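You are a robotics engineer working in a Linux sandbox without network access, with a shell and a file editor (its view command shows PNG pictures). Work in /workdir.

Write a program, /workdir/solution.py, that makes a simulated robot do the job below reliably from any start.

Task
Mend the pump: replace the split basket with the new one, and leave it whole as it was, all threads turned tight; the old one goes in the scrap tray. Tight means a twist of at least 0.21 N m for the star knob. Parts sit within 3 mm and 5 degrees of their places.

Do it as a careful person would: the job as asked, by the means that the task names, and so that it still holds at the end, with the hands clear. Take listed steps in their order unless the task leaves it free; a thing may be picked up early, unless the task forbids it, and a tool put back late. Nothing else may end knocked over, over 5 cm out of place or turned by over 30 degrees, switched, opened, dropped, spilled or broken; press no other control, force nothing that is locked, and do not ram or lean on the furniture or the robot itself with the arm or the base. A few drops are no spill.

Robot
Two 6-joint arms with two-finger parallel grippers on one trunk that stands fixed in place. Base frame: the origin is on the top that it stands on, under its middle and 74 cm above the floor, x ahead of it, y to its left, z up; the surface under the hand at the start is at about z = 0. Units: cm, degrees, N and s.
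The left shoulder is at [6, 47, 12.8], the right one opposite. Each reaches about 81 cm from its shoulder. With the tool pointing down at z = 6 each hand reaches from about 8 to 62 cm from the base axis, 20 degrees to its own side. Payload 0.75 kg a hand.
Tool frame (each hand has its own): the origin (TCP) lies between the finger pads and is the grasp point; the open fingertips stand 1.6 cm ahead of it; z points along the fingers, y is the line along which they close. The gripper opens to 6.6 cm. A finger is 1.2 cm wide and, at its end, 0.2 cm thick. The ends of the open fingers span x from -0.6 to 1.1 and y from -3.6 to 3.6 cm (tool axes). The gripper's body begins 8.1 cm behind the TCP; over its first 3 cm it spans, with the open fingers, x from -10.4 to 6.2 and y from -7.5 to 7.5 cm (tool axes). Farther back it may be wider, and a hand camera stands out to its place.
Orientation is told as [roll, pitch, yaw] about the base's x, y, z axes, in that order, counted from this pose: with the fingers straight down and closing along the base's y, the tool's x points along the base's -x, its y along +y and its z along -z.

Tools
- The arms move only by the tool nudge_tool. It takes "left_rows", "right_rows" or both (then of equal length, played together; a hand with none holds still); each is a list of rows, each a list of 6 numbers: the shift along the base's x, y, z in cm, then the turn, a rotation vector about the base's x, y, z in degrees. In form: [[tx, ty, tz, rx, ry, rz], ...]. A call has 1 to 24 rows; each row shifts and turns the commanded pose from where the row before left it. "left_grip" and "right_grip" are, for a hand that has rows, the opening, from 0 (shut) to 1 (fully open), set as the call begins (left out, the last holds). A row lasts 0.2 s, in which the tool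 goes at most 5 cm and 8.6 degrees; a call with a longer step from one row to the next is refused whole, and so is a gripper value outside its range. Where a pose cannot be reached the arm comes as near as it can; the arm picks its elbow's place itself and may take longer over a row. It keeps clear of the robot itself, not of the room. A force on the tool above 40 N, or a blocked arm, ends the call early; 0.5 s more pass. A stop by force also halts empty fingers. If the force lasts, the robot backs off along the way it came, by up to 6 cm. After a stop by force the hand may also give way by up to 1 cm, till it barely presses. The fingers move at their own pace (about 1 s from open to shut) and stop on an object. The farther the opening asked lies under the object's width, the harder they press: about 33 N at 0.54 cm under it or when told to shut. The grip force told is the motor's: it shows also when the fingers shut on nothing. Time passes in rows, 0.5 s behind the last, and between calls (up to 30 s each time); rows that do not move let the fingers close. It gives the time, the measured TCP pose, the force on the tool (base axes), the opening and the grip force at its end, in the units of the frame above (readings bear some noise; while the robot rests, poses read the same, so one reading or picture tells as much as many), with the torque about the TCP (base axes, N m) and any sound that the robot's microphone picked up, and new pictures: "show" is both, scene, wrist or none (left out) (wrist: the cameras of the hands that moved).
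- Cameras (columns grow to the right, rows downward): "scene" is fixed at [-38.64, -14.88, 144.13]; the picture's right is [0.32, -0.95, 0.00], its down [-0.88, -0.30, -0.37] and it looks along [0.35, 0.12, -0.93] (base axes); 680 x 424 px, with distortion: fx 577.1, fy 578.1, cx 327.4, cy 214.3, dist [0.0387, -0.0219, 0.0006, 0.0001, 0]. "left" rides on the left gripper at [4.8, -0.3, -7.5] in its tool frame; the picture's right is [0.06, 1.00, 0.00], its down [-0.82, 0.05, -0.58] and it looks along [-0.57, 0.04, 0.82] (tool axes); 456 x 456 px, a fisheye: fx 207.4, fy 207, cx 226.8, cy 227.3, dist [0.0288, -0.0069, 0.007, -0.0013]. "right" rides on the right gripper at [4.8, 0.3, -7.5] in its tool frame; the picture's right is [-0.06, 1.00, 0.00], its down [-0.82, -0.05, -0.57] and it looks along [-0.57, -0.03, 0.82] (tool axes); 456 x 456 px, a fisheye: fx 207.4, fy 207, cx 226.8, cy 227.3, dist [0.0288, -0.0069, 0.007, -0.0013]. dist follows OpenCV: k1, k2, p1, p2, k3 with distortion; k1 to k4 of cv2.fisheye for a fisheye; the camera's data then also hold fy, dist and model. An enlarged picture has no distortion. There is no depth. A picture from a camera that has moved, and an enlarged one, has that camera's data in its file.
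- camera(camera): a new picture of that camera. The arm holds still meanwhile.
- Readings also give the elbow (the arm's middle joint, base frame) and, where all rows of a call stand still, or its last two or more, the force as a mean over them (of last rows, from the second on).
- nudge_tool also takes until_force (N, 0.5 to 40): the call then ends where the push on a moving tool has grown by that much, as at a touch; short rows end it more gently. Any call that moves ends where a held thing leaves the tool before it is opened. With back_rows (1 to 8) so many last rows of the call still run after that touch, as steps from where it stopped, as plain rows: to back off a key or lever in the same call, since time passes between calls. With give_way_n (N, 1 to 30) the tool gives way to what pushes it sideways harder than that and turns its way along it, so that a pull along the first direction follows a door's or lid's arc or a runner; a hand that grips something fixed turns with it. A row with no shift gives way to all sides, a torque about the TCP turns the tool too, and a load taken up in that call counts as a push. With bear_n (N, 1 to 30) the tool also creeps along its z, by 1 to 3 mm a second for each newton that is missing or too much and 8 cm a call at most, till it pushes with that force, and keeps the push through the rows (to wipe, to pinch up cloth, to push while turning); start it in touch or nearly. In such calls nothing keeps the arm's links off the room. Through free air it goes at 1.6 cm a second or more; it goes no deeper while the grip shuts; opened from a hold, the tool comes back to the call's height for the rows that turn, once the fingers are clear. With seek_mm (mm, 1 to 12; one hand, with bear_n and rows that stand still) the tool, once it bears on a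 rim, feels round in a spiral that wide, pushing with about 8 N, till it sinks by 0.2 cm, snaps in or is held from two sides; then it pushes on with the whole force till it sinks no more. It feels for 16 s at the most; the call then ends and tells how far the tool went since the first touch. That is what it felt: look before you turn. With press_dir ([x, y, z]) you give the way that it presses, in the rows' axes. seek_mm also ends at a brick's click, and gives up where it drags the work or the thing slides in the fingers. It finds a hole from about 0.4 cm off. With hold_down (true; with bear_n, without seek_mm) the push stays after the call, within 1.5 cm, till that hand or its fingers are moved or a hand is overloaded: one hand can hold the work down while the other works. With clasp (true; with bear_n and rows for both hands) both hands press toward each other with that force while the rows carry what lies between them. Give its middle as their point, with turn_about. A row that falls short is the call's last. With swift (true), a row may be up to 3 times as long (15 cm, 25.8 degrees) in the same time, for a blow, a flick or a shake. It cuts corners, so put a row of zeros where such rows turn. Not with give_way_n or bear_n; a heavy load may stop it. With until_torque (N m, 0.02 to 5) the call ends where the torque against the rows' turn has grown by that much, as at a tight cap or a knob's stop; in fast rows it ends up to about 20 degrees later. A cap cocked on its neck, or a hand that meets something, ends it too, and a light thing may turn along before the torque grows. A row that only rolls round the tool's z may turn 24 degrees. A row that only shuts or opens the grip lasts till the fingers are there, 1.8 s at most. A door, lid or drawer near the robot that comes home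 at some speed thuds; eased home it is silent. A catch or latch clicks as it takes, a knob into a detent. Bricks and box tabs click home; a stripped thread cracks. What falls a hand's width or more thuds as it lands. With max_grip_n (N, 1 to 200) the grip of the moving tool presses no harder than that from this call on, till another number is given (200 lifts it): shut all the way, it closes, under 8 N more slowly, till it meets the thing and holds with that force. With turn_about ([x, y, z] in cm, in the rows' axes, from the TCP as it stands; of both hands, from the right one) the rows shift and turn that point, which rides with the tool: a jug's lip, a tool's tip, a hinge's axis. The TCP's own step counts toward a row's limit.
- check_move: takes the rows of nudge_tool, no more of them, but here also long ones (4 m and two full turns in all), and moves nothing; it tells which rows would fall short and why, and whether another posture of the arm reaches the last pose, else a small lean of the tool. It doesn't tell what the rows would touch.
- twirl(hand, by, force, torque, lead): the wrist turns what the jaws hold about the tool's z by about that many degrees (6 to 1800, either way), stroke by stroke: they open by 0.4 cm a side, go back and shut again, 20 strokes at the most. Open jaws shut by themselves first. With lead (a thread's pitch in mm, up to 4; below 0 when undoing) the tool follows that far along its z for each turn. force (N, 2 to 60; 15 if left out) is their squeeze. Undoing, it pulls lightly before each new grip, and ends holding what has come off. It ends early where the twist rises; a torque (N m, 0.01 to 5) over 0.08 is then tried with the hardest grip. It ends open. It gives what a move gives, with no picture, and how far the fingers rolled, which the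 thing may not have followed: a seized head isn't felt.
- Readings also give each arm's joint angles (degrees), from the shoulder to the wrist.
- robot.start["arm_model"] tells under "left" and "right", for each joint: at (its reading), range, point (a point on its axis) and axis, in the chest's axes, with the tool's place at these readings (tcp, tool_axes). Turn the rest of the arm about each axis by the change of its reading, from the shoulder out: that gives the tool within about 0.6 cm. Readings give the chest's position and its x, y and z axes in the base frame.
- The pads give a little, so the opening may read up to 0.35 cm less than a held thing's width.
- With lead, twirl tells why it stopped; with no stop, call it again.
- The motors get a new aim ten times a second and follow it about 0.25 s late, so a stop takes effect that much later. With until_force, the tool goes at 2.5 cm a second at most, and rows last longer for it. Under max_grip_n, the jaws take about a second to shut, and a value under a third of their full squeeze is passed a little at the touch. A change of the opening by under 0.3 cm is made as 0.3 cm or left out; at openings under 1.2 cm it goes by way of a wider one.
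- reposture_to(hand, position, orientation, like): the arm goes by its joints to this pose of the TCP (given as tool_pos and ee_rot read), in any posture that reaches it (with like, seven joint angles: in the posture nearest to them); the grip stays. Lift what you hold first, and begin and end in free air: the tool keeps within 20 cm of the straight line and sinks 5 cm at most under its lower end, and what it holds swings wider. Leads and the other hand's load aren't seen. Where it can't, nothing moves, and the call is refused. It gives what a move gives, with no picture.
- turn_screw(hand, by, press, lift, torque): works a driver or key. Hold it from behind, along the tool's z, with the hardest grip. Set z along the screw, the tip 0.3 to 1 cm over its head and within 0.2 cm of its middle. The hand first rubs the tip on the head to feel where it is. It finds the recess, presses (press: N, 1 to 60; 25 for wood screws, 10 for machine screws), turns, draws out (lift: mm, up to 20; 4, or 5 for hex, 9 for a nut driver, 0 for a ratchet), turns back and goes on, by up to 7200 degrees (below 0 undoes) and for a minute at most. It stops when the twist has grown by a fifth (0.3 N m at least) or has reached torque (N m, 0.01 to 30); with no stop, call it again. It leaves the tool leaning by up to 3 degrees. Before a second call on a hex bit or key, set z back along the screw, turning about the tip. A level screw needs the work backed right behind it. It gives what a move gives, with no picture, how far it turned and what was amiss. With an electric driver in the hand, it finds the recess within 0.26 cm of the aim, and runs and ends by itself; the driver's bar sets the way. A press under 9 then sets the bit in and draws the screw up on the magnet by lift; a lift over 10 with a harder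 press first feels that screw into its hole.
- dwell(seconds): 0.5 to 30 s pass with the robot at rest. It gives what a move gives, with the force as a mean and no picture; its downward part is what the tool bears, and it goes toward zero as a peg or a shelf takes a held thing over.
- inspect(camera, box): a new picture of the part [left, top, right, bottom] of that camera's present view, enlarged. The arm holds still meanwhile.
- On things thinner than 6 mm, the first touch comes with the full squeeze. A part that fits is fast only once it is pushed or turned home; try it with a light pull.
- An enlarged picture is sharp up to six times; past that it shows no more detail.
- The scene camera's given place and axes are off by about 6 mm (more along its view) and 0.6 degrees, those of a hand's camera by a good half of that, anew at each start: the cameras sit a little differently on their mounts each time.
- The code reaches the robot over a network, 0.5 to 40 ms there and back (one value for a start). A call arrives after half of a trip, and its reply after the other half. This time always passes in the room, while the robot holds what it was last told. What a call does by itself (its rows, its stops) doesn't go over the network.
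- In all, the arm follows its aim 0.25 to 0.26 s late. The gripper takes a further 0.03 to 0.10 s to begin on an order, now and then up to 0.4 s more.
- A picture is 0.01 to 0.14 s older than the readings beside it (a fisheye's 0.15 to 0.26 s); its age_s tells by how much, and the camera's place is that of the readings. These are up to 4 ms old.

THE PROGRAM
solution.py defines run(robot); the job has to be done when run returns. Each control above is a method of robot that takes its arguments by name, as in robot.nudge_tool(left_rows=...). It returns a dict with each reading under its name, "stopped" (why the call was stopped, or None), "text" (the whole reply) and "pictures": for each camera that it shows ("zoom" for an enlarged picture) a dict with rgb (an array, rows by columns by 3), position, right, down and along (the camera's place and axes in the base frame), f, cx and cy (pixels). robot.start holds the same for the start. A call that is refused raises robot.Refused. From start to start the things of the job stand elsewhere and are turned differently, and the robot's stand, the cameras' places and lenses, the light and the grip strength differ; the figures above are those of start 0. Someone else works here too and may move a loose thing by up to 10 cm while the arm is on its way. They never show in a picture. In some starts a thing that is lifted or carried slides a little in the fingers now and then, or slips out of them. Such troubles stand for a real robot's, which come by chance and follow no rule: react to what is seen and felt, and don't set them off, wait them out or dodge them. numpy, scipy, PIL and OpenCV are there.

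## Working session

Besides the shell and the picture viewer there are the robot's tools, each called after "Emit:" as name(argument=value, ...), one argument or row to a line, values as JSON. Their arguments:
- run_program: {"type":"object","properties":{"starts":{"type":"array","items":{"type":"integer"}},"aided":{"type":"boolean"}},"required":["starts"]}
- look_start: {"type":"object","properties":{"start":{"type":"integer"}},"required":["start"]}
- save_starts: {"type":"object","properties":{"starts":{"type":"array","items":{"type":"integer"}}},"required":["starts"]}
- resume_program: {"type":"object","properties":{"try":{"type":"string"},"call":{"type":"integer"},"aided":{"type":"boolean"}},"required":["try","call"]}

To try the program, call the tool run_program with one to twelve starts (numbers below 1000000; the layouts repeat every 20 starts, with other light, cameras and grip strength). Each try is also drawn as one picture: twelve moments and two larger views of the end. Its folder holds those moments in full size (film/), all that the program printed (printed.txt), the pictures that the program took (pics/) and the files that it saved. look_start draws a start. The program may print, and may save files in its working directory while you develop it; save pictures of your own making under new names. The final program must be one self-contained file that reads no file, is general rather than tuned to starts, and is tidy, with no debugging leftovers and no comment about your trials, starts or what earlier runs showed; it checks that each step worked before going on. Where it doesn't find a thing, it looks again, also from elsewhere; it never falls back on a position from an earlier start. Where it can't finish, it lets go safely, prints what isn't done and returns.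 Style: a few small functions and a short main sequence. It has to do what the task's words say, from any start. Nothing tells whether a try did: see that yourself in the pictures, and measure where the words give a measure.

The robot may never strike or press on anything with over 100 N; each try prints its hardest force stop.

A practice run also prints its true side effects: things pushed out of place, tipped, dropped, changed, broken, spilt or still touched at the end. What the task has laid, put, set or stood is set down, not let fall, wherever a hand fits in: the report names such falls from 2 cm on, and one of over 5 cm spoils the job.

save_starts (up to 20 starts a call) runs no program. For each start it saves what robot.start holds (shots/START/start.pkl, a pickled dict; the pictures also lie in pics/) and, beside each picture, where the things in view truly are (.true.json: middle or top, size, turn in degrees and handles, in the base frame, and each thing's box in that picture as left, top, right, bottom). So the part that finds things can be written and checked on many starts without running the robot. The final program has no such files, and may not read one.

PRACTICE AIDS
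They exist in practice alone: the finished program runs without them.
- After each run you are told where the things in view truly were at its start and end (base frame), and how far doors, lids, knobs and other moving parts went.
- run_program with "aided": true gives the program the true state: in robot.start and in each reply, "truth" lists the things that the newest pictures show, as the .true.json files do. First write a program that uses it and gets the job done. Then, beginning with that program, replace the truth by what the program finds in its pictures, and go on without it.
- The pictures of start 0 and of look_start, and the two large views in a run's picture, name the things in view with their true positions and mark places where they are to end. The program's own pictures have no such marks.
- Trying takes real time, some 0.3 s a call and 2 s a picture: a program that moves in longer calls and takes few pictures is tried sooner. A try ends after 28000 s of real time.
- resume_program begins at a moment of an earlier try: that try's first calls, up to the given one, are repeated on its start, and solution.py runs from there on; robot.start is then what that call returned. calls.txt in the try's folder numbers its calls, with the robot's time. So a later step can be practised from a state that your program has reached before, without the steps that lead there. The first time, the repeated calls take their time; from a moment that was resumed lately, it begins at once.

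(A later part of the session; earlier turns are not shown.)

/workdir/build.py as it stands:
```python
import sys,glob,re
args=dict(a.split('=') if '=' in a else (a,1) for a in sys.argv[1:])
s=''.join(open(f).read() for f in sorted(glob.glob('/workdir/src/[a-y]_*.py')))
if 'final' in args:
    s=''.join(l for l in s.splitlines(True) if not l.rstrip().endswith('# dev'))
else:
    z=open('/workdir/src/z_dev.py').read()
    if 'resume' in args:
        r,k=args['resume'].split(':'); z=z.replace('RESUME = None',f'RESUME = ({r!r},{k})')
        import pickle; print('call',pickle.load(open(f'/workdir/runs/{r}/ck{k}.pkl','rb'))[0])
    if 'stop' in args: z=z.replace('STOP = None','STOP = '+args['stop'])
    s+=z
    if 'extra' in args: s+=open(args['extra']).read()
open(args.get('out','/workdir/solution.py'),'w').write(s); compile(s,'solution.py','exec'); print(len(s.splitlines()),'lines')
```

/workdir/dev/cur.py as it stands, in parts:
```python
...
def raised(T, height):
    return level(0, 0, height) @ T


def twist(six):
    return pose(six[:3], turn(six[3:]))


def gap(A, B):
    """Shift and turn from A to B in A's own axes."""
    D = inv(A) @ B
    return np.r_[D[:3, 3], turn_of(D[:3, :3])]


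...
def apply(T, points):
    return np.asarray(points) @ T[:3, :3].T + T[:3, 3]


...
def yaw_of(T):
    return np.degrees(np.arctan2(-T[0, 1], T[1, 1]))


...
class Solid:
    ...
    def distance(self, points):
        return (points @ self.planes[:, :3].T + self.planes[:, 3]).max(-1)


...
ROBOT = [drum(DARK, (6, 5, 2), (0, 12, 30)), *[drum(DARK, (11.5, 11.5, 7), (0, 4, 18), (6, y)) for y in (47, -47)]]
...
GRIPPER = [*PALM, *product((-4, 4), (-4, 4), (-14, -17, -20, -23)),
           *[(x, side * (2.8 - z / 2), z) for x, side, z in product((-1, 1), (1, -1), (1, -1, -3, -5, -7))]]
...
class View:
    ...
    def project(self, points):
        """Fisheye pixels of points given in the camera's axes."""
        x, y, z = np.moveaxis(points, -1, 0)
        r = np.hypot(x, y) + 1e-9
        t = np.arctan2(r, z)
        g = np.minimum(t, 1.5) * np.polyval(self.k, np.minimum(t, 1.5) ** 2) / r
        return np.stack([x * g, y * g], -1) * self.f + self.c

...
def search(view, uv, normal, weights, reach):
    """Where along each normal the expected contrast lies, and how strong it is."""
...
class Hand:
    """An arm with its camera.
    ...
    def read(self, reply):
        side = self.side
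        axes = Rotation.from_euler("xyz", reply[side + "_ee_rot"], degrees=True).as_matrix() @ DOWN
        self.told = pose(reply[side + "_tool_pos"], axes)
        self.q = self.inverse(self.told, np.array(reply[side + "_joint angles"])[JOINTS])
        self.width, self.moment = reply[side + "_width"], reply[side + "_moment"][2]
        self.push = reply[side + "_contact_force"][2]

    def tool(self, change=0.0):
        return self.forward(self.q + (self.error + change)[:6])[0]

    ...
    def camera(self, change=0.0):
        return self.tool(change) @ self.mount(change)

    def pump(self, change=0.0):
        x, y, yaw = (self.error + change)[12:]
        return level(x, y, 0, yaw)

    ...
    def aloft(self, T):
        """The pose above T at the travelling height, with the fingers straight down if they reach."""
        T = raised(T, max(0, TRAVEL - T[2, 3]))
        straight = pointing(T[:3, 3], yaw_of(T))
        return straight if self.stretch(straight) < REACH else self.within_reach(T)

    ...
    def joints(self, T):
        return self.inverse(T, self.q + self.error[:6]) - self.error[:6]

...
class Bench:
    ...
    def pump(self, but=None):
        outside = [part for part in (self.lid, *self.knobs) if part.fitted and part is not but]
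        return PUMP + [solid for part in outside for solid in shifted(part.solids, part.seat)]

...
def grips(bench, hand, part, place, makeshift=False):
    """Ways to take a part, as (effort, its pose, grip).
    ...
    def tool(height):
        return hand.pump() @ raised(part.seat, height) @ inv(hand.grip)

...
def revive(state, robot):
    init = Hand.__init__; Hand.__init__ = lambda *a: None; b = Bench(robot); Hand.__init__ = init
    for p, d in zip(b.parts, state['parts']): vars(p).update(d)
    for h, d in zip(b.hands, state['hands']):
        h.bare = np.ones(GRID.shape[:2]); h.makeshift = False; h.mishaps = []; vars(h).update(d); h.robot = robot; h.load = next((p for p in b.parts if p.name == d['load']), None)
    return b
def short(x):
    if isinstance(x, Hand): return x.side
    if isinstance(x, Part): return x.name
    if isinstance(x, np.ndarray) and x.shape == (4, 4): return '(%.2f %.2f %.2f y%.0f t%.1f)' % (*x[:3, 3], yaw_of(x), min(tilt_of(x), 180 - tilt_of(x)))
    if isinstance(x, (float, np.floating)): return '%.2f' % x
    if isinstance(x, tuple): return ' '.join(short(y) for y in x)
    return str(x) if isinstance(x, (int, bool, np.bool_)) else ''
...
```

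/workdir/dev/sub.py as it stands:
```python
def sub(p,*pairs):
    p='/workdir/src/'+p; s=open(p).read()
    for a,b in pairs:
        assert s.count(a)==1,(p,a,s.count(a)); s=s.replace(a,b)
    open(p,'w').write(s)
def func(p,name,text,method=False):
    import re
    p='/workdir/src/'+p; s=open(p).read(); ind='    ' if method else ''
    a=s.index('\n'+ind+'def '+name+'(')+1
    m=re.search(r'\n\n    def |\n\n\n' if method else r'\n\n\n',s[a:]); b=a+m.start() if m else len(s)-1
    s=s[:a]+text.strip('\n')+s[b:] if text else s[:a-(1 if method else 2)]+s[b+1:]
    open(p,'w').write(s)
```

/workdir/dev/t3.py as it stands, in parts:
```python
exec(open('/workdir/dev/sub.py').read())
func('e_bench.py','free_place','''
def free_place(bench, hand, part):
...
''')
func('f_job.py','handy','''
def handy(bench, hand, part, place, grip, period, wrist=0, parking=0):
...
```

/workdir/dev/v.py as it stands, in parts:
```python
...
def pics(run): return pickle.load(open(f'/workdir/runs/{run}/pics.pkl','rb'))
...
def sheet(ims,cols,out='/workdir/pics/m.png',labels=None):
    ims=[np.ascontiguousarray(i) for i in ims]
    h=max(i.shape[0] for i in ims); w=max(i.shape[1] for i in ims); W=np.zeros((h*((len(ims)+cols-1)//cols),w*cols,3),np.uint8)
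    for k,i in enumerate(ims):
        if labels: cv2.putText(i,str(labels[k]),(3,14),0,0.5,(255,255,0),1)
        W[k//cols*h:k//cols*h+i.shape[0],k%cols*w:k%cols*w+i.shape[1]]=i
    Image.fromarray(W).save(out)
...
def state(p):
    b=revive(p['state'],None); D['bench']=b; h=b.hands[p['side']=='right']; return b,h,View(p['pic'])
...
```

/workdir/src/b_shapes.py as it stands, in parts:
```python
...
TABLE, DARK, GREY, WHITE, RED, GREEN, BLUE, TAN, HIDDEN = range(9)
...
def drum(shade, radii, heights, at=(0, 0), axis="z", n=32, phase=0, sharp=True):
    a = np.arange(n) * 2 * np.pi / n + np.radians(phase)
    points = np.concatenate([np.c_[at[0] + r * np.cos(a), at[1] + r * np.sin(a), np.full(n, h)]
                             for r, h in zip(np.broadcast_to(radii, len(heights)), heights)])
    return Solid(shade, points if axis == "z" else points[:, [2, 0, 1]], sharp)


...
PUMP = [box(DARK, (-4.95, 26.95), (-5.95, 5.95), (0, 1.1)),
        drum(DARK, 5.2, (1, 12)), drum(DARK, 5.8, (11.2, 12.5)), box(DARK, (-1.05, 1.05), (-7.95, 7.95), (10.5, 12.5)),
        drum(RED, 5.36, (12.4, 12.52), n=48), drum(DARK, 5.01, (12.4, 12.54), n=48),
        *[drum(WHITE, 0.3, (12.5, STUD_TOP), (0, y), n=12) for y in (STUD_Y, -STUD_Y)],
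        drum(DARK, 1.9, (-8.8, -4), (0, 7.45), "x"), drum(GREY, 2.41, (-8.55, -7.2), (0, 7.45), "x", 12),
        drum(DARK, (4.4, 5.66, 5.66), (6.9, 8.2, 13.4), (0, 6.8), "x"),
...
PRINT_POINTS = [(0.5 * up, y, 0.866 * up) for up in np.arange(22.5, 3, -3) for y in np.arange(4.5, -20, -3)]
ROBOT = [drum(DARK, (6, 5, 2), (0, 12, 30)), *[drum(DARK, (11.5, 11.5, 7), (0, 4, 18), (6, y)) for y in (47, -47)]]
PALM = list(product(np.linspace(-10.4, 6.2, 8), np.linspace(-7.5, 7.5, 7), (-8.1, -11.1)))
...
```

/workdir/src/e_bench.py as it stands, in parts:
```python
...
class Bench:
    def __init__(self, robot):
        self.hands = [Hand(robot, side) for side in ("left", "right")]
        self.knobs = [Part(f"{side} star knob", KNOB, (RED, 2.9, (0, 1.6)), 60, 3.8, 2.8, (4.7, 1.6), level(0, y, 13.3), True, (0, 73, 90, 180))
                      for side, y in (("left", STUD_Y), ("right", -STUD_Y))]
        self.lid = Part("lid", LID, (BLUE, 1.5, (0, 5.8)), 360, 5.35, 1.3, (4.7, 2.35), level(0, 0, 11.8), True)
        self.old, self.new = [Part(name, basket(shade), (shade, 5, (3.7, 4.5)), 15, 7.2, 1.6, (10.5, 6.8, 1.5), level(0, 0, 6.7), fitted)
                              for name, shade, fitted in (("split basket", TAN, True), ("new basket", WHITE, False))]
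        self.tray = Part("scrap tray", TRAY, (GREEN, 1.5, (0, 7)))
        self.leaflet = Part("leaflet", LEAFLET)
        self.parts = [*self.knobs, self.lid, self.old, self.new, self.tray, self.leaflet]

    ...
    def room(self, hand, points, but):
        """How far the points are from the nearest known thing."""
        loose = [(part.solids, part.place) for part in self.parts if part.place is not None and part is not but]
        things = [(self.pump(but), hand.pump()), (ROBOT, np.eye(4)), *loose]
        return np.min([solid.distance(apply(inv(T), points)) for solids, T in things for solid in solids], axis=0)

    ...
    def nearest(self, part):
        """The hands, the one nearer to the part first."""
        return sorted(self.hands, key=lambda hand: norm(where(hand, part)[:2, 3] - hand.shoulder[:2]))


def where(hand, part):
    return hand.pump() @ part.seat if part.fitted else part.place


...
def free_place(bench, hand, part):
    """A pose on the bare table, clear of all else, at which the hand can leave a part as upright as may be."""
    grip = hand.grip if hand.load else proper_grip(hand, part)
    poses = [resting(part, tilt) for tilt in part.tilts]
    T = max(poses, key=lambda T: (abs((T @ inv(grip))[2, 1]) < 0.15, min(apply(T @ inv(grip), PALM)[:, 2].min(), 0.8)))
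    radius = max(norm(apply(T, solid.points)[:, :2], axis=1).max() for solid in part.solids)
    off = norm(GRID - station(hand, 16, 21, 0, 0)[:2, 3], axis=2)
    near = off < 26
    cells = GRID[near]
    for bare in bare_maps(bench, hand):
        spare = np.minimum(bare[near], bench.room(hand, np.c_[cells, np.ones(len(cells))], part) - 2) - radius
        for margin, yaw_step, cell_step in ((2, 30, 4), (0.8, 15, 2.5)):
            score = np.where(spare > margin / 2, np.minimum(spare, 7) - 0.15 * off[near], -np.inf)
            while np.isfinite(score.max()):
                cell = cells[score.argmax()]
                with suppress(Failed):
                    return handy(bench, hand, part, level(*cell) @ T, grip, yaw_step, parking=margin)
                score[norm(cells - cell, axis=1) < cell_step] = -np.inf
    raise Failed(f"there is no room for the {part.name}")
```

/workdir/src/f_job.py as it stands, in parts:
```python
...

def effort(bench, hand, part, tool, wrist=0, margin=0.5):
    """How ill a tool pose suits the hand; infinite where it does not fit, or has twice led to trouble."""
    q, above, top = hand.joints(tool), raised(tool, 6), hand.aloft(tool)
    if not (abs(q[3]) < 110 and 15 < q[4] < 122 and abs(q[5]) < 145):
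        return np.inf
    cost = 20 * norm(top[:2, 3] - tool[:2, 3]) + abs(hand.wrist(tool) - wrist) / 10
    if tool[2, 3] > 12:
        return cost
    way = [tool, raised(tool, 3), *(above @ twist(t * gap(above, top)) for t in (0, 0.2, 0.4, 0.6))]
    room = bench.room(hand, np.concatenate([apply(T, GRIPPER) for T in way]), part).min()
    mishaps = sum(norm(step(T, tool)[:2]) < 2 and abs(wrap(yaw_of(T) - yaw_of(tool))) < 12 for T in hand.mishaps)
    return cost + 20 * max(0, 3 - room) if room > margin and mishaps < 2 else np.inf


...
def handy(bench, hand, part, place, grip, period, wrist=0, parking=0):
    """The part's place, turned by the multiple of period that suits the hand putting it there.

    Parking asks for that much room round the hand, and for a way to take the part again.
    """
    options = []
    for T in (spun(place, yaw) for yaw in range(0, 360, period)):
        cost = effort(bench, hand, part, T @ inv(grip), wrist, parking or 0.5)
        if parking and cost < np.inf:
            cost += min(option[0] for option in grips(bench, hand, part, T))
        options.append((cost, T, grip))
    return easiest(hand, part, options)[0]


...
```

```bash
cd /workdir; python3 - <<'E'
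import glob,re
for r in sorted(glob.glob('/workdir/runs/0[23]*')):
    try: L=open(r+'/log.txt').read().split('\n')
    except: continue
    step=None; out=[]
    for l in L:
        m=re.search(r'STEP (\d+) (.*)',l)
        if m: step=m.group(2)
        if step and 'split basket' in step:
            if 'close_on ->' in l: out.append(l.split('->')[1].strip())
            if 'stand ' in l and 'FAILED' not in l: out.append('S'+l.split('(')[1][:12])
            if 'locate split' in l: out.append('L'+l.split('pic')[1][3:40])
    if out: print(r[14:], ' | '.join(out[:3]))
E
```

```text
021_start1 w 1.63 (-0.16 0.02 14.07 y75 t0.0) | S20.70 -27.86
021_start9 w 1.64 (-0.03 0.01 13.82 y75 t29.8) | S15.43 -12.18
023_start0 w 1.61 (0.02 -0.11 13.72 y75 t0.5) | S9.67 -25.47 
023_start10 w 1.65 (0.06 -0.10 14.03 y75 t20.6) | S13.98 -16.56
023_start11 w 1.63 (-0.05 0.11 14.02 y75 t5.1) | S24.17 -25.40
023_start3 w 1.62 (-0.02 0.05 13.84 y75 t19.8) | S34.24 -21.55
023_start4 w 1.63 (0.08 -0.09 13.85 y75 t19.8) | S39.38 -27.11
023_start6 w 1.64 (0.02 0.07 14.12 y75 t0.6) | S25.13 -23.96
023_start7 w 1.65 (0.11 0.03 13.88 y75 t9.7) | S29.56 -29.04
023_start8 w 1.61 (0.00 -0.04 13.73 y75 t0.1) | S33.28 -26.51
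025_start12 w 1.52 (0.02 -0.02 13.81 y75 t29.8) | S15.95 -13.53
025_start13 w 1.63 (-0.00 -0.10 13.84 y75 t14.7) | S20.82 -26.73
025_start14 w 1.58 (-0.03 -0.04 13.64 y75 t14.8) | S21.97 -19.97
025_start15 w 1.63 (0.07 0.23 14.22 y75 t10.5) | S9.37 -20.46 
025_start16 w 1.63 (-0.06 0.07 13.97 y75 t4.8) | S15.79 -28.64
025_start17 w 1.63 (-0.01 0.04 14.05 y75 t10.3) | S20.17 -21.89
025_start18 w 1.56 (-0.01 -0.03 13.58 y75 t4.9) | S15.48 -21.25
025_start2 w 1.65 (0.00 0.12 13.91 y75 t15.0) | S22.21 -23.12
025_start5 w 1.63 (-0.01 0.07 13.83 y61 t0.1) | S30.88 -38.62
025_start7 w 1.65 (0.09 0.02 13.92 y75 t10.1) | S29.58 -28.95
025_start8 w 1.61 (0.02 -0.03 13.74 y75 t0.2) | S33.34 -26.55
025_start9 w 1.64 (0.02 0.04 14.10 y75 t30.0) | S15.28 -12.27
027_start20 w 1.64 (0.08 0.06 13.80 y75 t0.2) | S9.70 -25.37  | L1 [0.88] (9.76 -25.32 0.58 y90 t0.0) 
027_start21 w 1.60 (0.05 -0.05 13.72 y75 t0.1) | S20.67 -27.90 | L1 [0.87] (20.77 -27.90 0.61 y60 t0.0)
027_start22 w 1.63 (-0.03 0.07 13.84 y75 t15.2) | S22.23 -23.13 | L1 [0.85] (22.41 -22.97 0.72 y45 t0.0)
027_start23 w 1.64 (0.14 -0.11 13.78 y75 t19.9) | S34.23 -21.32 | L1 [0.87] (34.33 -21.23 0.53 y45 t0.0)
027_start24 w 1.63 (-0.03 0.02 13.80 y75 t20.0) | S39.45 -27.03 | L1 [0.84] (39.61 -26.85 0.46 y45 t0.0)
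027_start25 w 1.55 (-0.02 -0.05 13.72 y60 t0.3) | S30.74 -38.74 | L1 [0.88] (31.00 -38.91 0.48 y15 t0.0)
027_start26 w 1.64 (0.00 0.01 13.77 y75 t5.0) | S25.08 -23.83 | L1 [0.79] (25.21 -23.68 0.63 y45 t0.0)
027_start27 w 1.65 (0.01 0.18 13.89 y75 t10.2) | S29.69 -28.90 | L1 [0.86] (29.88 -28.71 0.56 y30 t0.0)
027_start28 w 1.65 (0.14 -0.07 13.93 y75 t0.4) | S33.25 -26.48 | L1 [0.87] (33.17 -26.59 0.60 y45 t0.0)
027_start29 w 1.62 (-0.24 -0.00 13.87 y75 t30.2) | S15.32 -12.16 | L1 [0.87] (15.44 -12.12 0.56 y75 t0.0)
027_start30 w 1.57 (-0.00 -0.02 13.64 y75 t20.2) | S13.97 -16.60 | L1 [0.85] (13.98 -16.41 0.58 y60 t0.0)
027_start31 w 1.64 (0.10 0.06 14.05 y75 t5.1) | S24.22 -25.34 | L1 [0.89] (24.43 -25.16 0.65 y45 t0.0)
030_start60 w 1.65 (-0.00 -0.12 14.09 y75 t0.6) | S9.61 -25.41  | L1 [0.85] (9.70 -25.38 0.56 y90 t0.0) 
030_start61 w 1.62 (0.02 -0.09 13.72 y75 t0.3) | S20.59 -27.94 | L1 [0.84] (20.65 -27.85 0.57 y90 t0.0)
030_start62 w 1.65 (0.13 0.07 14.06 y76 t14.9) | S22.29 -23.13 | L1 [0.87] (22.42 -22.98 0.84 y60 t0.0)
030_start64 w 1.63 (-0.06 -0.01 13.86 y75 t20.2) | S39.41 -27.06 | L1 [0.84] (39.56 -27.02 0.48 y45 t0.0)
030_start70 w 1.53 (-0.04 -0.05 13.75 y75 t19.6) | S14.03 -16.57 | L1 [0.85] (14.24 -16.47 0.58 y75 t0.0)
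031_start60 w 1.65 (-0.02 0.02 13.83 y75 t0.1) | S9.65 -25.46  | L1 [0.84] (9.82 -25.28 0.53 y75 t0.0) 
031_start61 w 1.65 (0.04 0.05 13.85 y75 t0.3) | S20.67 -27.90 | L1 [0.87] (20.80 -27.78 0.59 y45 t0.0)
031_start64 w 1.63 (-0.03 0.06 13.93 y75 t20.0) | S39.32 -27.12 | L1 [0.85] (39.53 -26.98 0.46 y30 t0.0)
031_start66 w 1.65 (-0.02 -0.02 13.90 y75 t5.1) | S25.27 -23.79 | L1 [0.9] (25.41 -23.65 0.57 y45 t0.0) 
031_start70 w 1.64 (0.04 0.03 13.94 y75 t19.8) | S14.04 -16.63 | L1 [0.8] (14.09 -16.61 0.55 y75 t0.0) 
031_start74 w 1.53 (0.10 0.02 13.72 y75 t15.2) | S21.98 -19.97 | L1 [0.9] (22.00 -20.06 0.55 y60 t0.0) 
031_start76 w 1.60 (-0.11 0.03 13.70 y75 t5.1) | S15.71 -28.59 | L1 [0.87] (15.79 -28.56 0.55 y60 t0.0)
032_start60 w 1.65 (-0.04 -0.07 13.82 y74 t0.5) | S9.70 -25.38  | L1 [0.85] (9.85 -25.20 0.57 y75 t0.0) 
032_start77 w 1.64 (0.01 -0.06 13.82 y75 t10.2) | S20.24 -21.91 | L1 [0.8] (20.34 -21.95 0.70 y60 t0.0) 
032_start78 w 1.65 (-0.08 0.07 13.87 y75 t4.9) | S15.48 -21.21 | L1 [0.83] (15.55 -21.05 0.57 y75 t0.0)
032_start79 w 1.63 (0.17 0.07 14.01 y75 t10.3) | S22.84 -24.58 | L1 [0.9] (22.99 -24.31 0.54 y60 t0.0) 
032_start83 w 1.65 (0.02 0.15 14.03 y75 t20.2) | S34.18 -21.36 | L1 [0.83] (34.31 -21.26 0.52 y45 t0.0)
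032_start85 w 1.51 (-0.05 -0.14 13.53 y60 t0.4) | S30.80 -38.76 | L1 [0.87] (30.81 -38.94 0.45 y15 t0.0)
032_start87 w 1.62 (0.02 -0.01 13.77 y75 t9.8) | S29.73 -28.83 | L1 [0.86] (29.88 -28.75 0.61 y30 t0.0)
032_start92 w 1.63 (0.04 0.01 13.91 y74 t30.1) | S16.06 -13.35 | L1 [0.89] (16.13 -13.19 0.50 y75 t0.0)
033_start77 w 1.64 (-0.05 -0.13 13.95 y75 t9.8) | S20.23 -21.96 | L1 [0.79] (20.33 -21.94 0.67 y60 t0.0)
033_start78 w 1.65 (0.10 0.02 13.82 y75 t4.8) | S15.50 -21.20 | L1 [0.89] (15.56 -21.01 0.56 y75 t0.0)
033_start79 w 1.60 (-0.03 0.07 13.70 y75 t10.2) | S22.81 -24.62 | L1 [0.91] (23.03 -24.37 0.53 y60 t0.0)
033_start87 w 1.64 (-0.01 -0.02 13.84 y75 t9.9) | S29.68 -28.87 | L1 [0.8] (29.91 -28.67 0.60 y30 t0.0) 
033_start93 w 1.54 (0.02 -0.07 13.49 y75 t14.5) | S20.85 -26.64 | L1 [0.87] (21.06 -26.40 0.67 y60 t0.0)
033_start95 w 1.63 (0.06 0.15 14.06 y75 t10.4) | S9.33 -20.52  | L1 [0.88] (9.45 -20.27 0.63 y90 t0.0) 
034_start100 w 1.65 (-0.12 0.02 13.81 y75 t0.3) | S9.67 -25.38  | L1 [0.87] (9.68 -25.39 0.55 y75 t0.0) 
034_start101 w 1.63 (-0.02 -0.02 13.81 y75 t0.4) | S20.64 -27.93 | L1 [0.88] (20.68 -27.71 0.62 y60 t0.0)
034_start102 w 1.64 (-0.07 0.15 13.86 y75 t15.4) | S22.26 -23.15 | L1 [0.72] (22.41 -22.90 0.72 y60 t0.0)
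034_start103 w 1.56 (0.03 -0.14 13.59 y75 t19.3) | S34.20 -21.44 | L1 [0.86] (34.38 -21.41 0.51 y45 t0.0)
034_start104 w 1.63 (0.07 0.02 14.05 y75 t20.3) | S39.43 -27.03 | L1 [0.62] False
034_start105 w 1.55 (-0.00 -0.04 13.67 y60 t0.3) | S30.81 -38.68 | L1 [0.11] False
034_start106 w 1.63 (-0.09 0.10 14.07 y75 t0.5) | S25.17 -23.99 | L1 [0.92] (25.21 -23.89 0.64 y45 t0.0)
034_start107 w 1.62 (0.02 -0.02 13.77 y75 t10.0) | S29.62 -28.94 | L1 [0.86] (29.74 -28.83 0.55 y30 t0.0)
034_start108 w 1.64 (0.02 -0.10 13.90 y75 t0.2) | S33.25 -26.71 | L1 [0.9] (33.26 -26.65 0.62 y30 t0.0) 
034_start109 w 1.63 (0.08 -0.01 13.91 y75 t30.4) | S15.43 -12.24 | L1 [0.8] (15.51 -12.17 0.54 y75 t0.0) 
034_start110 w 1.56 (-0.08 -0.02 13.58 y75 t19.9) | S14.05 -16.49 | L1 [0.87] (14.24 -16.35 0.57 y75 t0.0)
034_start111 w 1.61 (-0.00 -0.03 13.73 y75 t4.9) | S24.22 -25.49 | L1 [0.85] (24.35 -25.43 0.65 y45 t0.0)
```

```bash
cd /workdir; cat > /tmp/t.py <<'E'
exec(open('dev/v.py').read().split("if __name__")[0])
P=pics('034_start111'); print(len(P))
ims=[]
for n in (54,55,56,57):
    if n>=len(P) or 'state' not in P[n]: continue
    b,h,v=state(P[n]); im=cv2.resize(P[n]['pic']['rgb'],None,fx=2,fy=2,interpolation=cv2.INTER_CUBIC)
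    print(n,short(h.tool()))
    a=np.radians(np.arange(0,360,6))
    for r,z,c in ((4,0,(255,0,0)),(5,0,(0,255,0)),(4,3,(255,255,0)),(3,6,(0,255,255)),(2,12,(255,0,255))):
        uv=v.project(apply(inv(h.camera()),np.c_[r*np.cos(a),r*np.sin(a),0*a+z]))
        for u in uv: cv2.circle(im,tuple(np.round(u*2+.5).astype(int)),1,c,-1)
    ims.append(im)
sheet(ims[:2],2)
E
python3 /tmp/t.py
```

```text
58
54 (8.31 -11.75 9.89 y-61 t0.2)
55 (8.37 -11.67 24.61 y-61 t0.2)
56 (8.43 -11.70 24.62 y-61 t0.0)
57 (8.39 -11.62 24.73 y-61 t0.1)
```

View /workdir/pics/m.png

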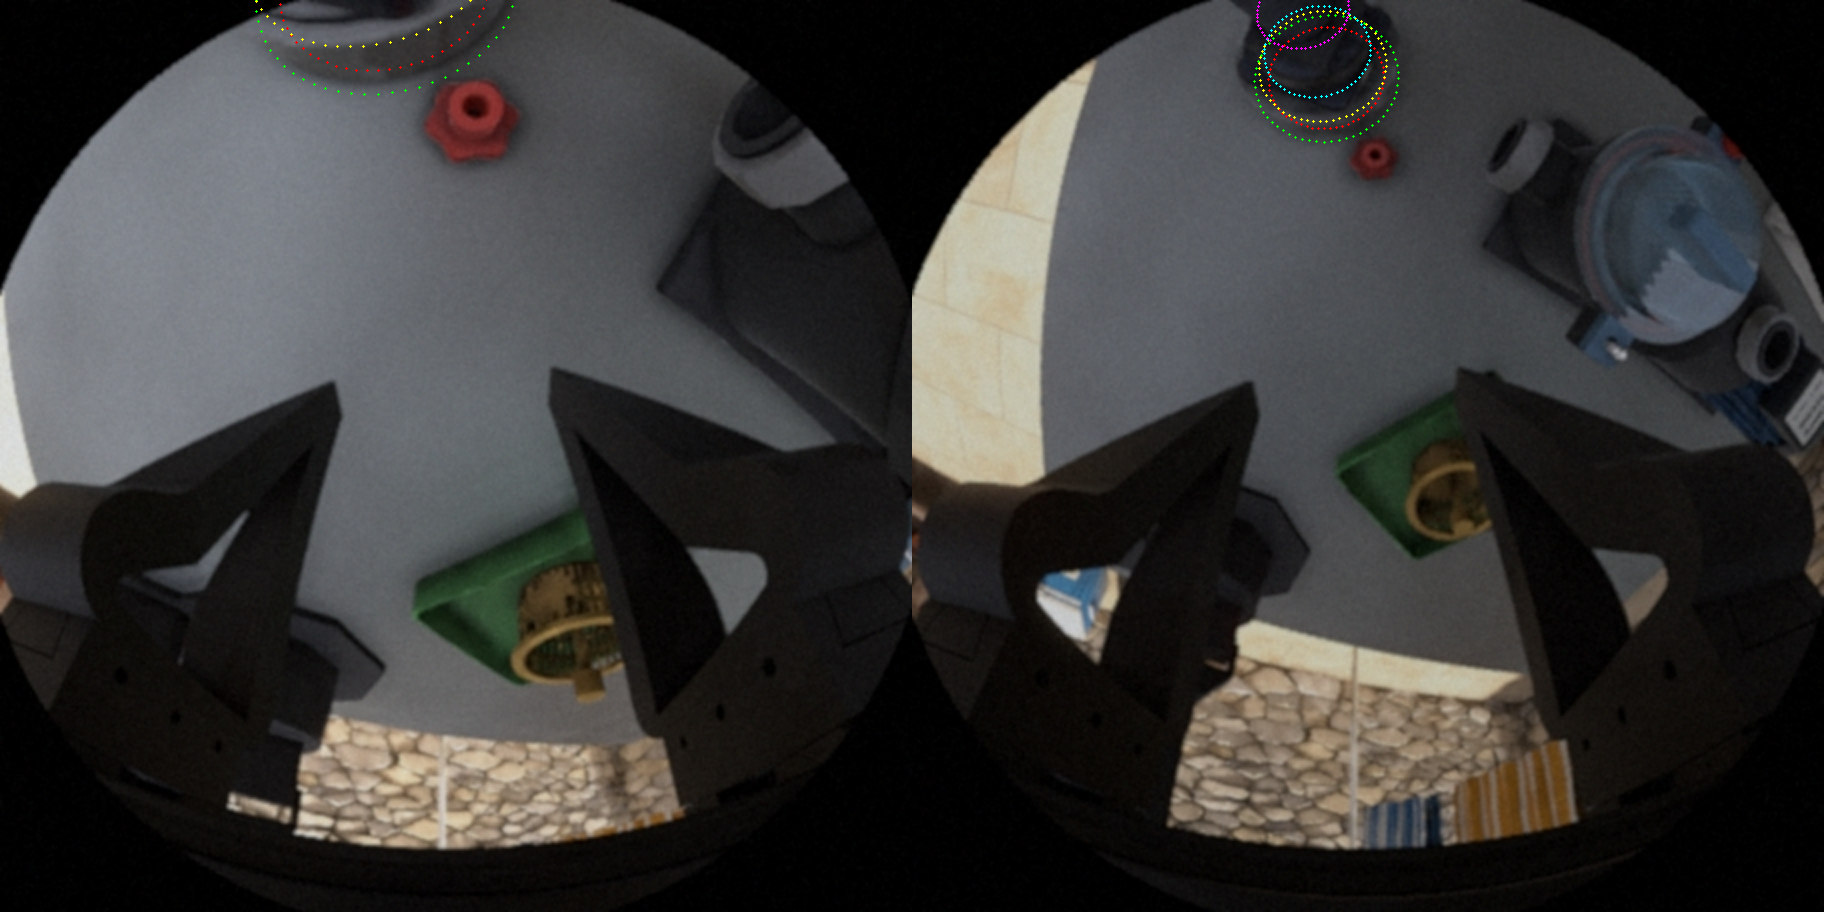

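```bash
cd /workdir; cat > /tmp/t.py <<'E'
exec(open('dev/v.py').read().split("if __name__")[0])
P=pics('034_start111')
b,h,v=state(P[55]); part=b.knobs[1]; print(short(part.place))
def why(tool):
    q, above, top = h.joints(tool), raised(tool, 6), h.aloft(tool)
    way = [tool, raised(tool, 3), *(above @ twist(t * gap(above, top)) for t in (0, 0.2, 0.4, 0.6))]
    out=[]
    for name,solids,T in (('pump',b.pump(part),h.pump()),('robot',ROBOT,np.eye(4))):
        out.append(name+str(np.array([min(s.distance(apply(inv(T),apply(W,GRIPPER))).min() for s in solids) for W in way]).round(1)))
    return q.round(), *out
for mk in (False,True):
    for c,T,g in grips(b,h,part,part.place,mk):
        tool=T@inv(g); w=why(tool)
        if mk and tool[2,2]>-0.95 and (tool[:2,2]@[1,-.75])>0: continue
        print(mk, c, tool[:3,2].round(1), 'yaw %.0f'%yaw_of(tool), *w)
E
python3 /tmp/t.py | awk '!s[$0]++' | head -50
```

```text
(5.75 -4.31 3.43 y96 t0.0)
False inf [ 0.6  0.1 -0.8] yaw -174 [107.  27.  99. -42.  68. -61.] pump[5.2 5.  5.  5.3 5.5 7.7] robot[-4.4 -4.1 -3.7 -3.7 -2.5 -2.3]
False inf [ 0.4 -0.5 -0.8] yaw 126 [ 98.  45.  67. -19. 103. -28.] pump[2.7 3.3 3.4 3.7 4.8 6.4] robot[-4.3 -4.  -3.5 -3.4 -2.8 -1.7]
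False inf [-0.2 -0.5 -0.8] yaw 66 [ 85.  47.  63.   9. 107.  17.] pump[-0.8 -0.6 -0.2  0.2  2.6  6. ] robot[-4.1 -3.6 -3.1 -2.7 -2.4 -1.9]
False inf [-0.6 -0.1 -0.8] yaw 6 [75. 31. 93. 33. 76. 52.] pump[-4.8 -3.6 -2.6 -1.2  1.9  6.5] robot[-0.7 -0.5 -0.2  0.   0.2 -0.6]
False inf [-0.4  0.5 -0.8] yaw -54 [ 78.  13. 123.  57.  32.  81.] pump[0.5 1.  1.  2.1 4.4 5.9] robot[0.1 0.4 0.6 0.9 1.4 1. ]
False inf [ 0.2  0.5 -0.8] yaw -114 [100.  11. 127. -65.  23. -93.] pump[3.5 3.2 3.5 3.9 5.7 6.9] robot[-2.7 -2.2 -1.7 -2.4 -1.9 -1.8]
False inf [ 0.8  0.1 -0.6] yaw 6 [112.  33.  98. -54.  77. 129.] pump[5.2 5.1 5.1 5.3 5.6 7.7] robot[-5.1 -4.8 -4.6 -3.7 -2.6 -2.2]
False inf [ 0.5 -0.6 -0.6] yaw -54 [100.  56.  52. -26. 119. 150.] pump[3.3 3.8 3.8 3.8 4.8 6.5] robot[-4.6 -4.3 -3.8 -3.7 -2.4 -2.5]
False inf [-0.3 -0.7 -0.6] yaw -114 [  84.   59.   45.   14.  125. -161.] pump[-1.  -0.6 -0.6  0.3  2.   5.8] robot[-3.9 -3.4 -2.9 -2.8 -2.4 -1.9]
False inf [-0.8 -0.1 -0.6] yaw -174 [  70.   37.   89.   43.   86. -135.] pump[-3.1 -3.1 -1.   0.1  2.3  6.7] robot[-0.6 -0.3 -0.1  0.1 -1.3 -1. ]
False inf [-0.5  0.6 -0.6] yaw 126 [  72.   16.  130.   91.   40. -136.] pump[1.  1.  1.  1.7 3.7 5.8] robot[ 0.3  0.5  0.8  1.   0.3 -0.4]
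False inf [ 0.3  0.7 -0.6] yaw 66 [ 104.   13.  135. -114.   32.  139.] pump[3.7 3.7 3.7 3.9 5.8 7.1] robot[-2.1 -1.6 -1.1 -2.2 -1.9 -1.8]
True inf [-0.3 -0.2 -0.9] yaw -144 [  82.   33.   83.   15.   83. -142.] pump[-1.3 -0.7  0.6  2.2  4.6  7.2] robot[-3.8 -3.3 -2.8 -2.7 -1.7 -1.6]
True inf [-0.4  0.2 -0.9] yaw 156 [ 79.  19. 107.  29.  53. -98.] pump[-1.8 -1.7 -1.   1.1  4.6  6.5] robot[-2.9 -2.4 -1.9 -2.1 -1.5 -1.1]
True inf [-0.   0.4 -0.9] yaw 96 [ 89.  11. 121.   5.  25. -15.] pump[1.9 2.1 2.9 3.8 5.3 6.3] robot[-3.6 -3.1 -2.6 -2.7 -2.2 -1.4]
True inf [ 0.  0. -1.] yaw -84 [ 90.  22.  99.  -2.  60. 172.] pump[1.  1.9 2.9 3.9 5.  6.2] robot[-3.9 -3.4 -2.9 -2.4 -2.  -1.5]
True inf [-0. -0. -1.] yaw -144 [  90.   22.   99.   -3.   60. -128.] pump[1.5 2.3 3.7 4.3 6.  7.6] robot[-3.8 -3.5 -3.  -2.5 -2.  -1.5]
True inf [-0. -0. -1.] yaw 156 [ 90.  22.  99.  -3.  60. -68.] pump[0.4 1.2 2.  3.6 4.9 6.9] robot[-3.7 -3.2 -2.7 -2.2 -1.7 -1.2]
True inf [-0. -0. -1.] yaw 96 [90. 22. 99. -2. 60. -8.] pump[1.  1.9 2.9 3.9 5.  6.2] robot[-4.2 -3.7 -3.2 -2.7 -2.2 -1.7]
True inf [-0.  0. -1.] yaw 36 [90. 22. 99. -2. 60. 52.] pump[-0.6 -0.5  1.   3.5  6.   7.6] robot[-4.1 -3.6 -3.1 -2.6 -2.1 -1.6]
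True inf [-0.  0. -1.] yaw -24 [ 90.  22.  99.  -2.  60. 112.] pump[-1.  -1.   0.5  3.5  4.9  6.9] robot[-3.8 -3.3 -2.8 -2.3 -1.8 -1.3]
True inf [-0.   0.4 -0.9] yaw -84 [ 89.  11. 121.   5.  25. 165.] pump[1.9 2.1 2.9 3.8 5.3 6.3] robot[-1.8 -1.3 -0.8 -1.2 -1.5 -1.8]
True inf [-0.3 -0.2 -0.9] yaw 36 [82. 33. 83. 15. 83. 38.] pump[-3.9 -2.8 -1.  -0.4  3.5  7.2] robot[-4.  -3.6 -3.1 -2.4 -1.9 -1.8]
True inf [-0.4  0.2 -0.9] yaw -24 [ 79.  20. 107.  29.  53.  82.] pump[-2.9 -2.8 -1.4  0.6  3.5  6.5] robot[0.3 0.5 0.8 1.  0.7 0.3]
True inf [-0.4 -0.  -0.9] yaw -174 [  79.   27.   95.   23.   69. -121.] pump[-1.3  0.2  0.7  2.4  4.6  7.4] robot[-4.  -3.5 -3.  -2.4 -2.6 -1.4]
True inf [-0.2  0.3 -0.9] yaw 126 [ 82.  14. 116.  28.  36. -68.] pump[0.8 1.  1.7 3.1 4.8 6. ] robot[-3.2 -2.7 -2.2 -2.6 -1.8 -1.6]
True inf [ 0.2  0.4 -0.9] yaw 66 [ 96.  12. 119. -28.  31.  48.] pump[1.6 2.6 3.3 3.7 5.6 6.8] robot[-4.2 -3.7 -3.2 -2.5 -2.  -2. ]
True inf [ 0.  0. -1.] yaw 6 [90. 22. 99. -2. 60. 82.] pump[-0.4  0.4  2.   3.5  5.4  7.6] robot[-4.1 -3.6 -3.1 -2.6 -2.1 -1.6]
True inf [-0. -0. -1.] yaw -54 [ 90.  22.  99.  -2.  60. 142.] pump[0.7 1.2 2.4 3.5 5.1 6.2] robot[-4.2 -3.8 -3.3 -2.8 -2.3 -1.8]
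True inf [-0. -0. -1.] yaw -114 [  90.   22.   99.   -3.   60. -158.] pump[-0.2  1.2  2.   3.5  5.3  6.4] robot[-4.5 -4.  -3.5 -3.  -2.5 -2. ]
True inf [-0. -0. -1.] yaw -174 [ 90.  22.  99.  -3.  60. -98.] pump[1.6 3.2 4.2 5.  5.4 7.6] robot[-4.6 -4.1 -3.6 -3.1 -2.6 -2.1]
True inf [-0.  0. -1.] yaw 126 [ 90.  22.  99.  -3.  60. -38.] pump[0.7 1.2 2.4 3.7 5.1 6.2] robot[-3.8 -3.3 -2.8 -2.3 -1.8 -1.3]
True inf [-0.  0. -1.] yaw 66 [90. 22. 99. -2. 60. 22.] pump[-0.6  0.2  2.   3.5  5.3  6.4] robot[-4.2 -3.8 -3.3 -2.8 -2.3 -1.8]
True inf [-0.4 -0.  -0.9] yaw 6 [79. 27. 95. 23. 69. 59.] pump[-3.1 -2.8 -0.5 -0.2  3.5  7.4] robot[-1.4 -0.9 -0.4 -0.8 -1.2 -1.5]
True inf [-0.2  0.3 -0.9] yaw -54 [ 82.  14. 116.  28.  36. 111.] pump[0.8 1.1 1.4 2.7 4.8 6. ] robot[0.1 0.3 0.6 0.8 0.4 0.1]
True inf [ 0.2  0.4 -0.9] yaw -114 [  96.   12.  119.  -28.   30. -132.] pump[3.1 3.1 3.3 3.7 5.6 6.8] robot[-4.1 -3.7 -3.2 -2.3 -2.4 -1.8]
True inf [ 0.  0. -1.] yaw 96 [90. 22. 99. -2. 60. -8.] pump[1.  1.9 2.9 3.9 5.  6.2] robot[-4.2 -3.7 -3.2 -2.7 -2.2 -1.7]
True inf [-0. -0. -1.] yaw 36 [90. 22. 99. -2. 60. 52.] pump[-0.6 -0.5  1.   3.5  6.   7.6] robot[-4.1 -3.6 -3.1 -2.6 -2.1 -1.6]
True inf [-0. -0. -1.] yaw -24 [ 90.  22.  99.  -2.  60. 112.] pump[-1.  -1.   0.5  3.5  4.9  6.9] robot[-3.8 -3.3 -2.8 -2.3 -1.8 -1.3]
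True inf [-0. -0. -1.] yaw -84 [ 90.  22.  99.  -2.  60. 172.] pump[1.  1.9 2.9 3.9 5.  6.2] robot[-3.9 -3.4 -2.9 -2.4 -2.  -1.5]
True inf [-0.  0. -1.] yaw -144 [  90.   22.   99.   -3.   60. -128.] pump[1.5 2.3 3.7 4.3 6.  7.6] robot[-3.8 -3.5 -3.  -2.5 -2.  -1.5]
True inf [-0.  0. -1.] yaw 156 [ 90.  22.  99.  -3.  60. -68.] pump[0.4 1.2 2.  3.6 4.9 6.9] robot[-3.7 -3.2 -2.7 -2.2 -1.7 -1.2]
True inf [ 0.  0. -1.] yaw -174 [ 90.  22.  99.  -3.  60. -98.] pump[1.6 3.2 4.2 5.  5.4 7.6] robot[-4.6 -4.1 -3.6 -3.1 -2.6 -2.1]
True inf [-0. -0. -1.] yaw 126 [ 90.  22.  99.  -3.  60. -38.] pump[0.7 1.2 2.4 3.7 5.1 6.2] robot[-3.8 -3.3 -2.8 -2.3 -1.8 -1.3]
True inf [-0. -0. -1.] yaw 66 [90. 22. 99. -2. 60. 22.] pump[-0.6  0.2  2.   3.5  5.3  6.4] robot[-4.2 -3.8 -3.3 -2.8 -2.3 -1.8]
True inf [-0. -0. -1.] yaw 6 [90. 22. 99. -2. 60. 82.] pump[-0.4  0.4  2.   3.5  5.4  7.6] robot[-4.1 -3.6 -3.1 -2.6 -2.1 -1.6]
True inf [-0.  0. -1.] yaw -54 [ 90.  22.  99.  -2.  60. 142.] pump[0.7 1.2 2.4 3.5 5.1 6.2] robot[-4.2 -3.8 -3.3 -2.8 -2.3 -1.8]
True inf [-0.  0. -1.] yaw -114 [  90.   22.   99.   -3.   60. -158.] pump[-0.2  1.2  2.   3.5  5.3  6.4] robot[-4.5 -4.  -3.5 -3.  -2.5 -2. ]
```

```bash
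cd /workdir; cat > /tmp/e.py <<'E'
exec(open('dev/sub.py').read())
sub('b_shapes.py',("drum(DARK, (6, 5, 2), (0, 12, 30))","drum(DARK, (5, 4.7, 2), (0, 12, 30))"))
sub('e_bench.py',("15, 7.2, 1.6, (10.5, 6.8, 1.5)","15, 7.7, 1.6, (10, 6.8, 1.5)"),
("""        spare = np.minimum(bare[near], bench.room(hand, np.c_[cells, np.ones(len(cells))], part) - 2) - radius
""","""        low, high = (bench.room(hand, np.c_[cells, np.full(len(cells), z)], part) for z in (1, 12))
        spare = np.minimum(bare[near], low - 2) - radius
        merit = np.minimum(spare, 6) + np.minimum(high, 13) - 0.15 * off[near]
"""),("np.where(spare > margin / 2, np.minimum(spare, 7) - 0.15 * off[near], -np.inf)","np.where(spare > margin / 2, merit, -np.inf)"))
sub('f_job.py',("wrist=0, margin=0.5):","wrist=0, margin=0.3):"),("parking or 0.5)","parking or 0.3)"))
E
python3 /tmp/e.py; cat > /tmp/t.py <<'E'
exec(open('dev/v.py').read().split("if __name__")[0])
import os
Hand.can_pass=lambda *a: True
bare_maps=lambda bench,hand: [hand.bare]
for r in sorted(glob.glob('runs/034_*')):
    b=revive(pickle.load(open(r+'/ck4.pkl','rb'))[1],None); D['bench']=b
    old=[p.place for p in (b.lid,*b.knobs)]
    for p in (b.lid,*b.knobs): p.place=None; p.fitted=True
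    out=[]
    for p,o in zip((b.lid,*b.knobs),old):
        for h in b.nearest(p):
            try: p.place=free_place(b,h,p); break
            except Failed: pass
        tall=lambda T: min(s.distance(apply(inv(F),[(*T[:2,3],z) for z in (1,8)])).min() for S,F in ((PUMP,h.pump()),(ROBOT,np.eye(4))) for s in S)
        out.append('%s %s %.0f -> %s %.0f'%(p.name[:2],o[:2,3].round(),tall(o),p.place[:2,3].round(),tall(p.place)))
    print(r[-3:],b.hands[0].error[12:14].round(),'tray',b.tray.place[:2,3].round(),'new',b.new.place[:2,3].round(),' | '.join(out))
E
python3 /tmp/t.py
```

```text
100 [16. -1.] tray [ 10. -25.] new [ 5. 17.] li [ 35. -24.] 17 -> [ 34. -24.] 17 | le [18. 24.] 15 -> [19. 27.] 12 | ri [ -8. -21.] 18 -> [ -8. -23.] 17
101 [18. -1.] tray [ 21. -28.] new [17. 20.] li [ -3. -22.] 15 -> [ -3. -22.] 15 | le [ 3. 24.] 12 -> [-0. 24.] 12 | ri [ 40. -29.] 23 -> [ 40. -31.] 24
102 [17.  4.] tray [ 22. -23.] new [19. 25.] li [-3. 22.] 15 -> [-3. 22.] 15 | le [25. 38.] 9 -> [25. 40.] 9 | ri [  3. -24.] 12 -> [  1. -24.] 12
103 [26.  4.] tray [ 34. -21.] new [28. 27.] li [ 2. 21.] 15 -> [ 6. 20.] 14 | le [16. 30.] 8 -> [26. 43.] 9 | ri [ 15. -22.] 16 -> [ 13. -22.] 15
104 [25.  4.] tray [ 39. -27.] new [29. 30.] li [ 2. 21.] 15 -> [ 6. 20.] 14 | le [16. 30.] 9 -> [-7. 31.] 9 | ri [ 16. -21.] 16 -> [ 16. -21.] 17
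105 [26. -7.] tray [ 31. -39.] new [10. 12.] li [  8. -21.] 12 -> [  8. -22.] 12 | le [19. 24.] 15 -> [21. 26.] 14 | ri [ 23. -25.] 11 -> [ 23. -24.] 10
106 [21. -1.] tray [ 25. -24.] new [ 5. 12.] li [ -4. -20.] 15 -> [ -2. -21.] 16 | le [16. 21.] 14 -> [18. 23.] 15 | ri [ 10. -29.] 7 -> [ 26. -44.] 9
107 [15.  3.] tray [ 30. -29.] new [12. 26.] li [-5. 19.] 13 -> [-5. 19.] 13 | le [23. 22.] 10 -> [23. 19.] 8 | ri [ 13. -20.] 16 -> [ 10. -20.] 15
108 [22. -6.] tray [ 33. -27.] new [29. 17.] li [ -0. -22.] 13 -> [ -0. -22.] 13 | le [14. 22.] 15 -> [11. 22.] 14 | ri [ 16. -25.] 11 -> [ 16. -27.] 11
109 [25.  9.] tray [ 15. -12.] new [26. 36.] li [-1. 21.] 15 -> [-1. 21.] 16 | le [17. 24.] 7 -> [16. 26.] 9 | ri [34. 24.] 8 -> [34. 25.] 9
110 [26.  4.] tray [ 14. -16.] new [20. 21.] li [-1. 21.] 15 -> [-0. 21.] 15 | le [23. 34.] 9 -> [24. 37.] 10 | ri [ -4. -21.] 16 -> [ -6. -21.] 17
111 [20. -2.] tray [ 24. -25.] new [27. 23.] li [ -4. -23.] 15 -> [ -2. -21.] 16 | le [12. 21.] 15 -> [10. 21.] 15 | ri [  8. -12.] 8 -> [ 13. -18.] 9
```

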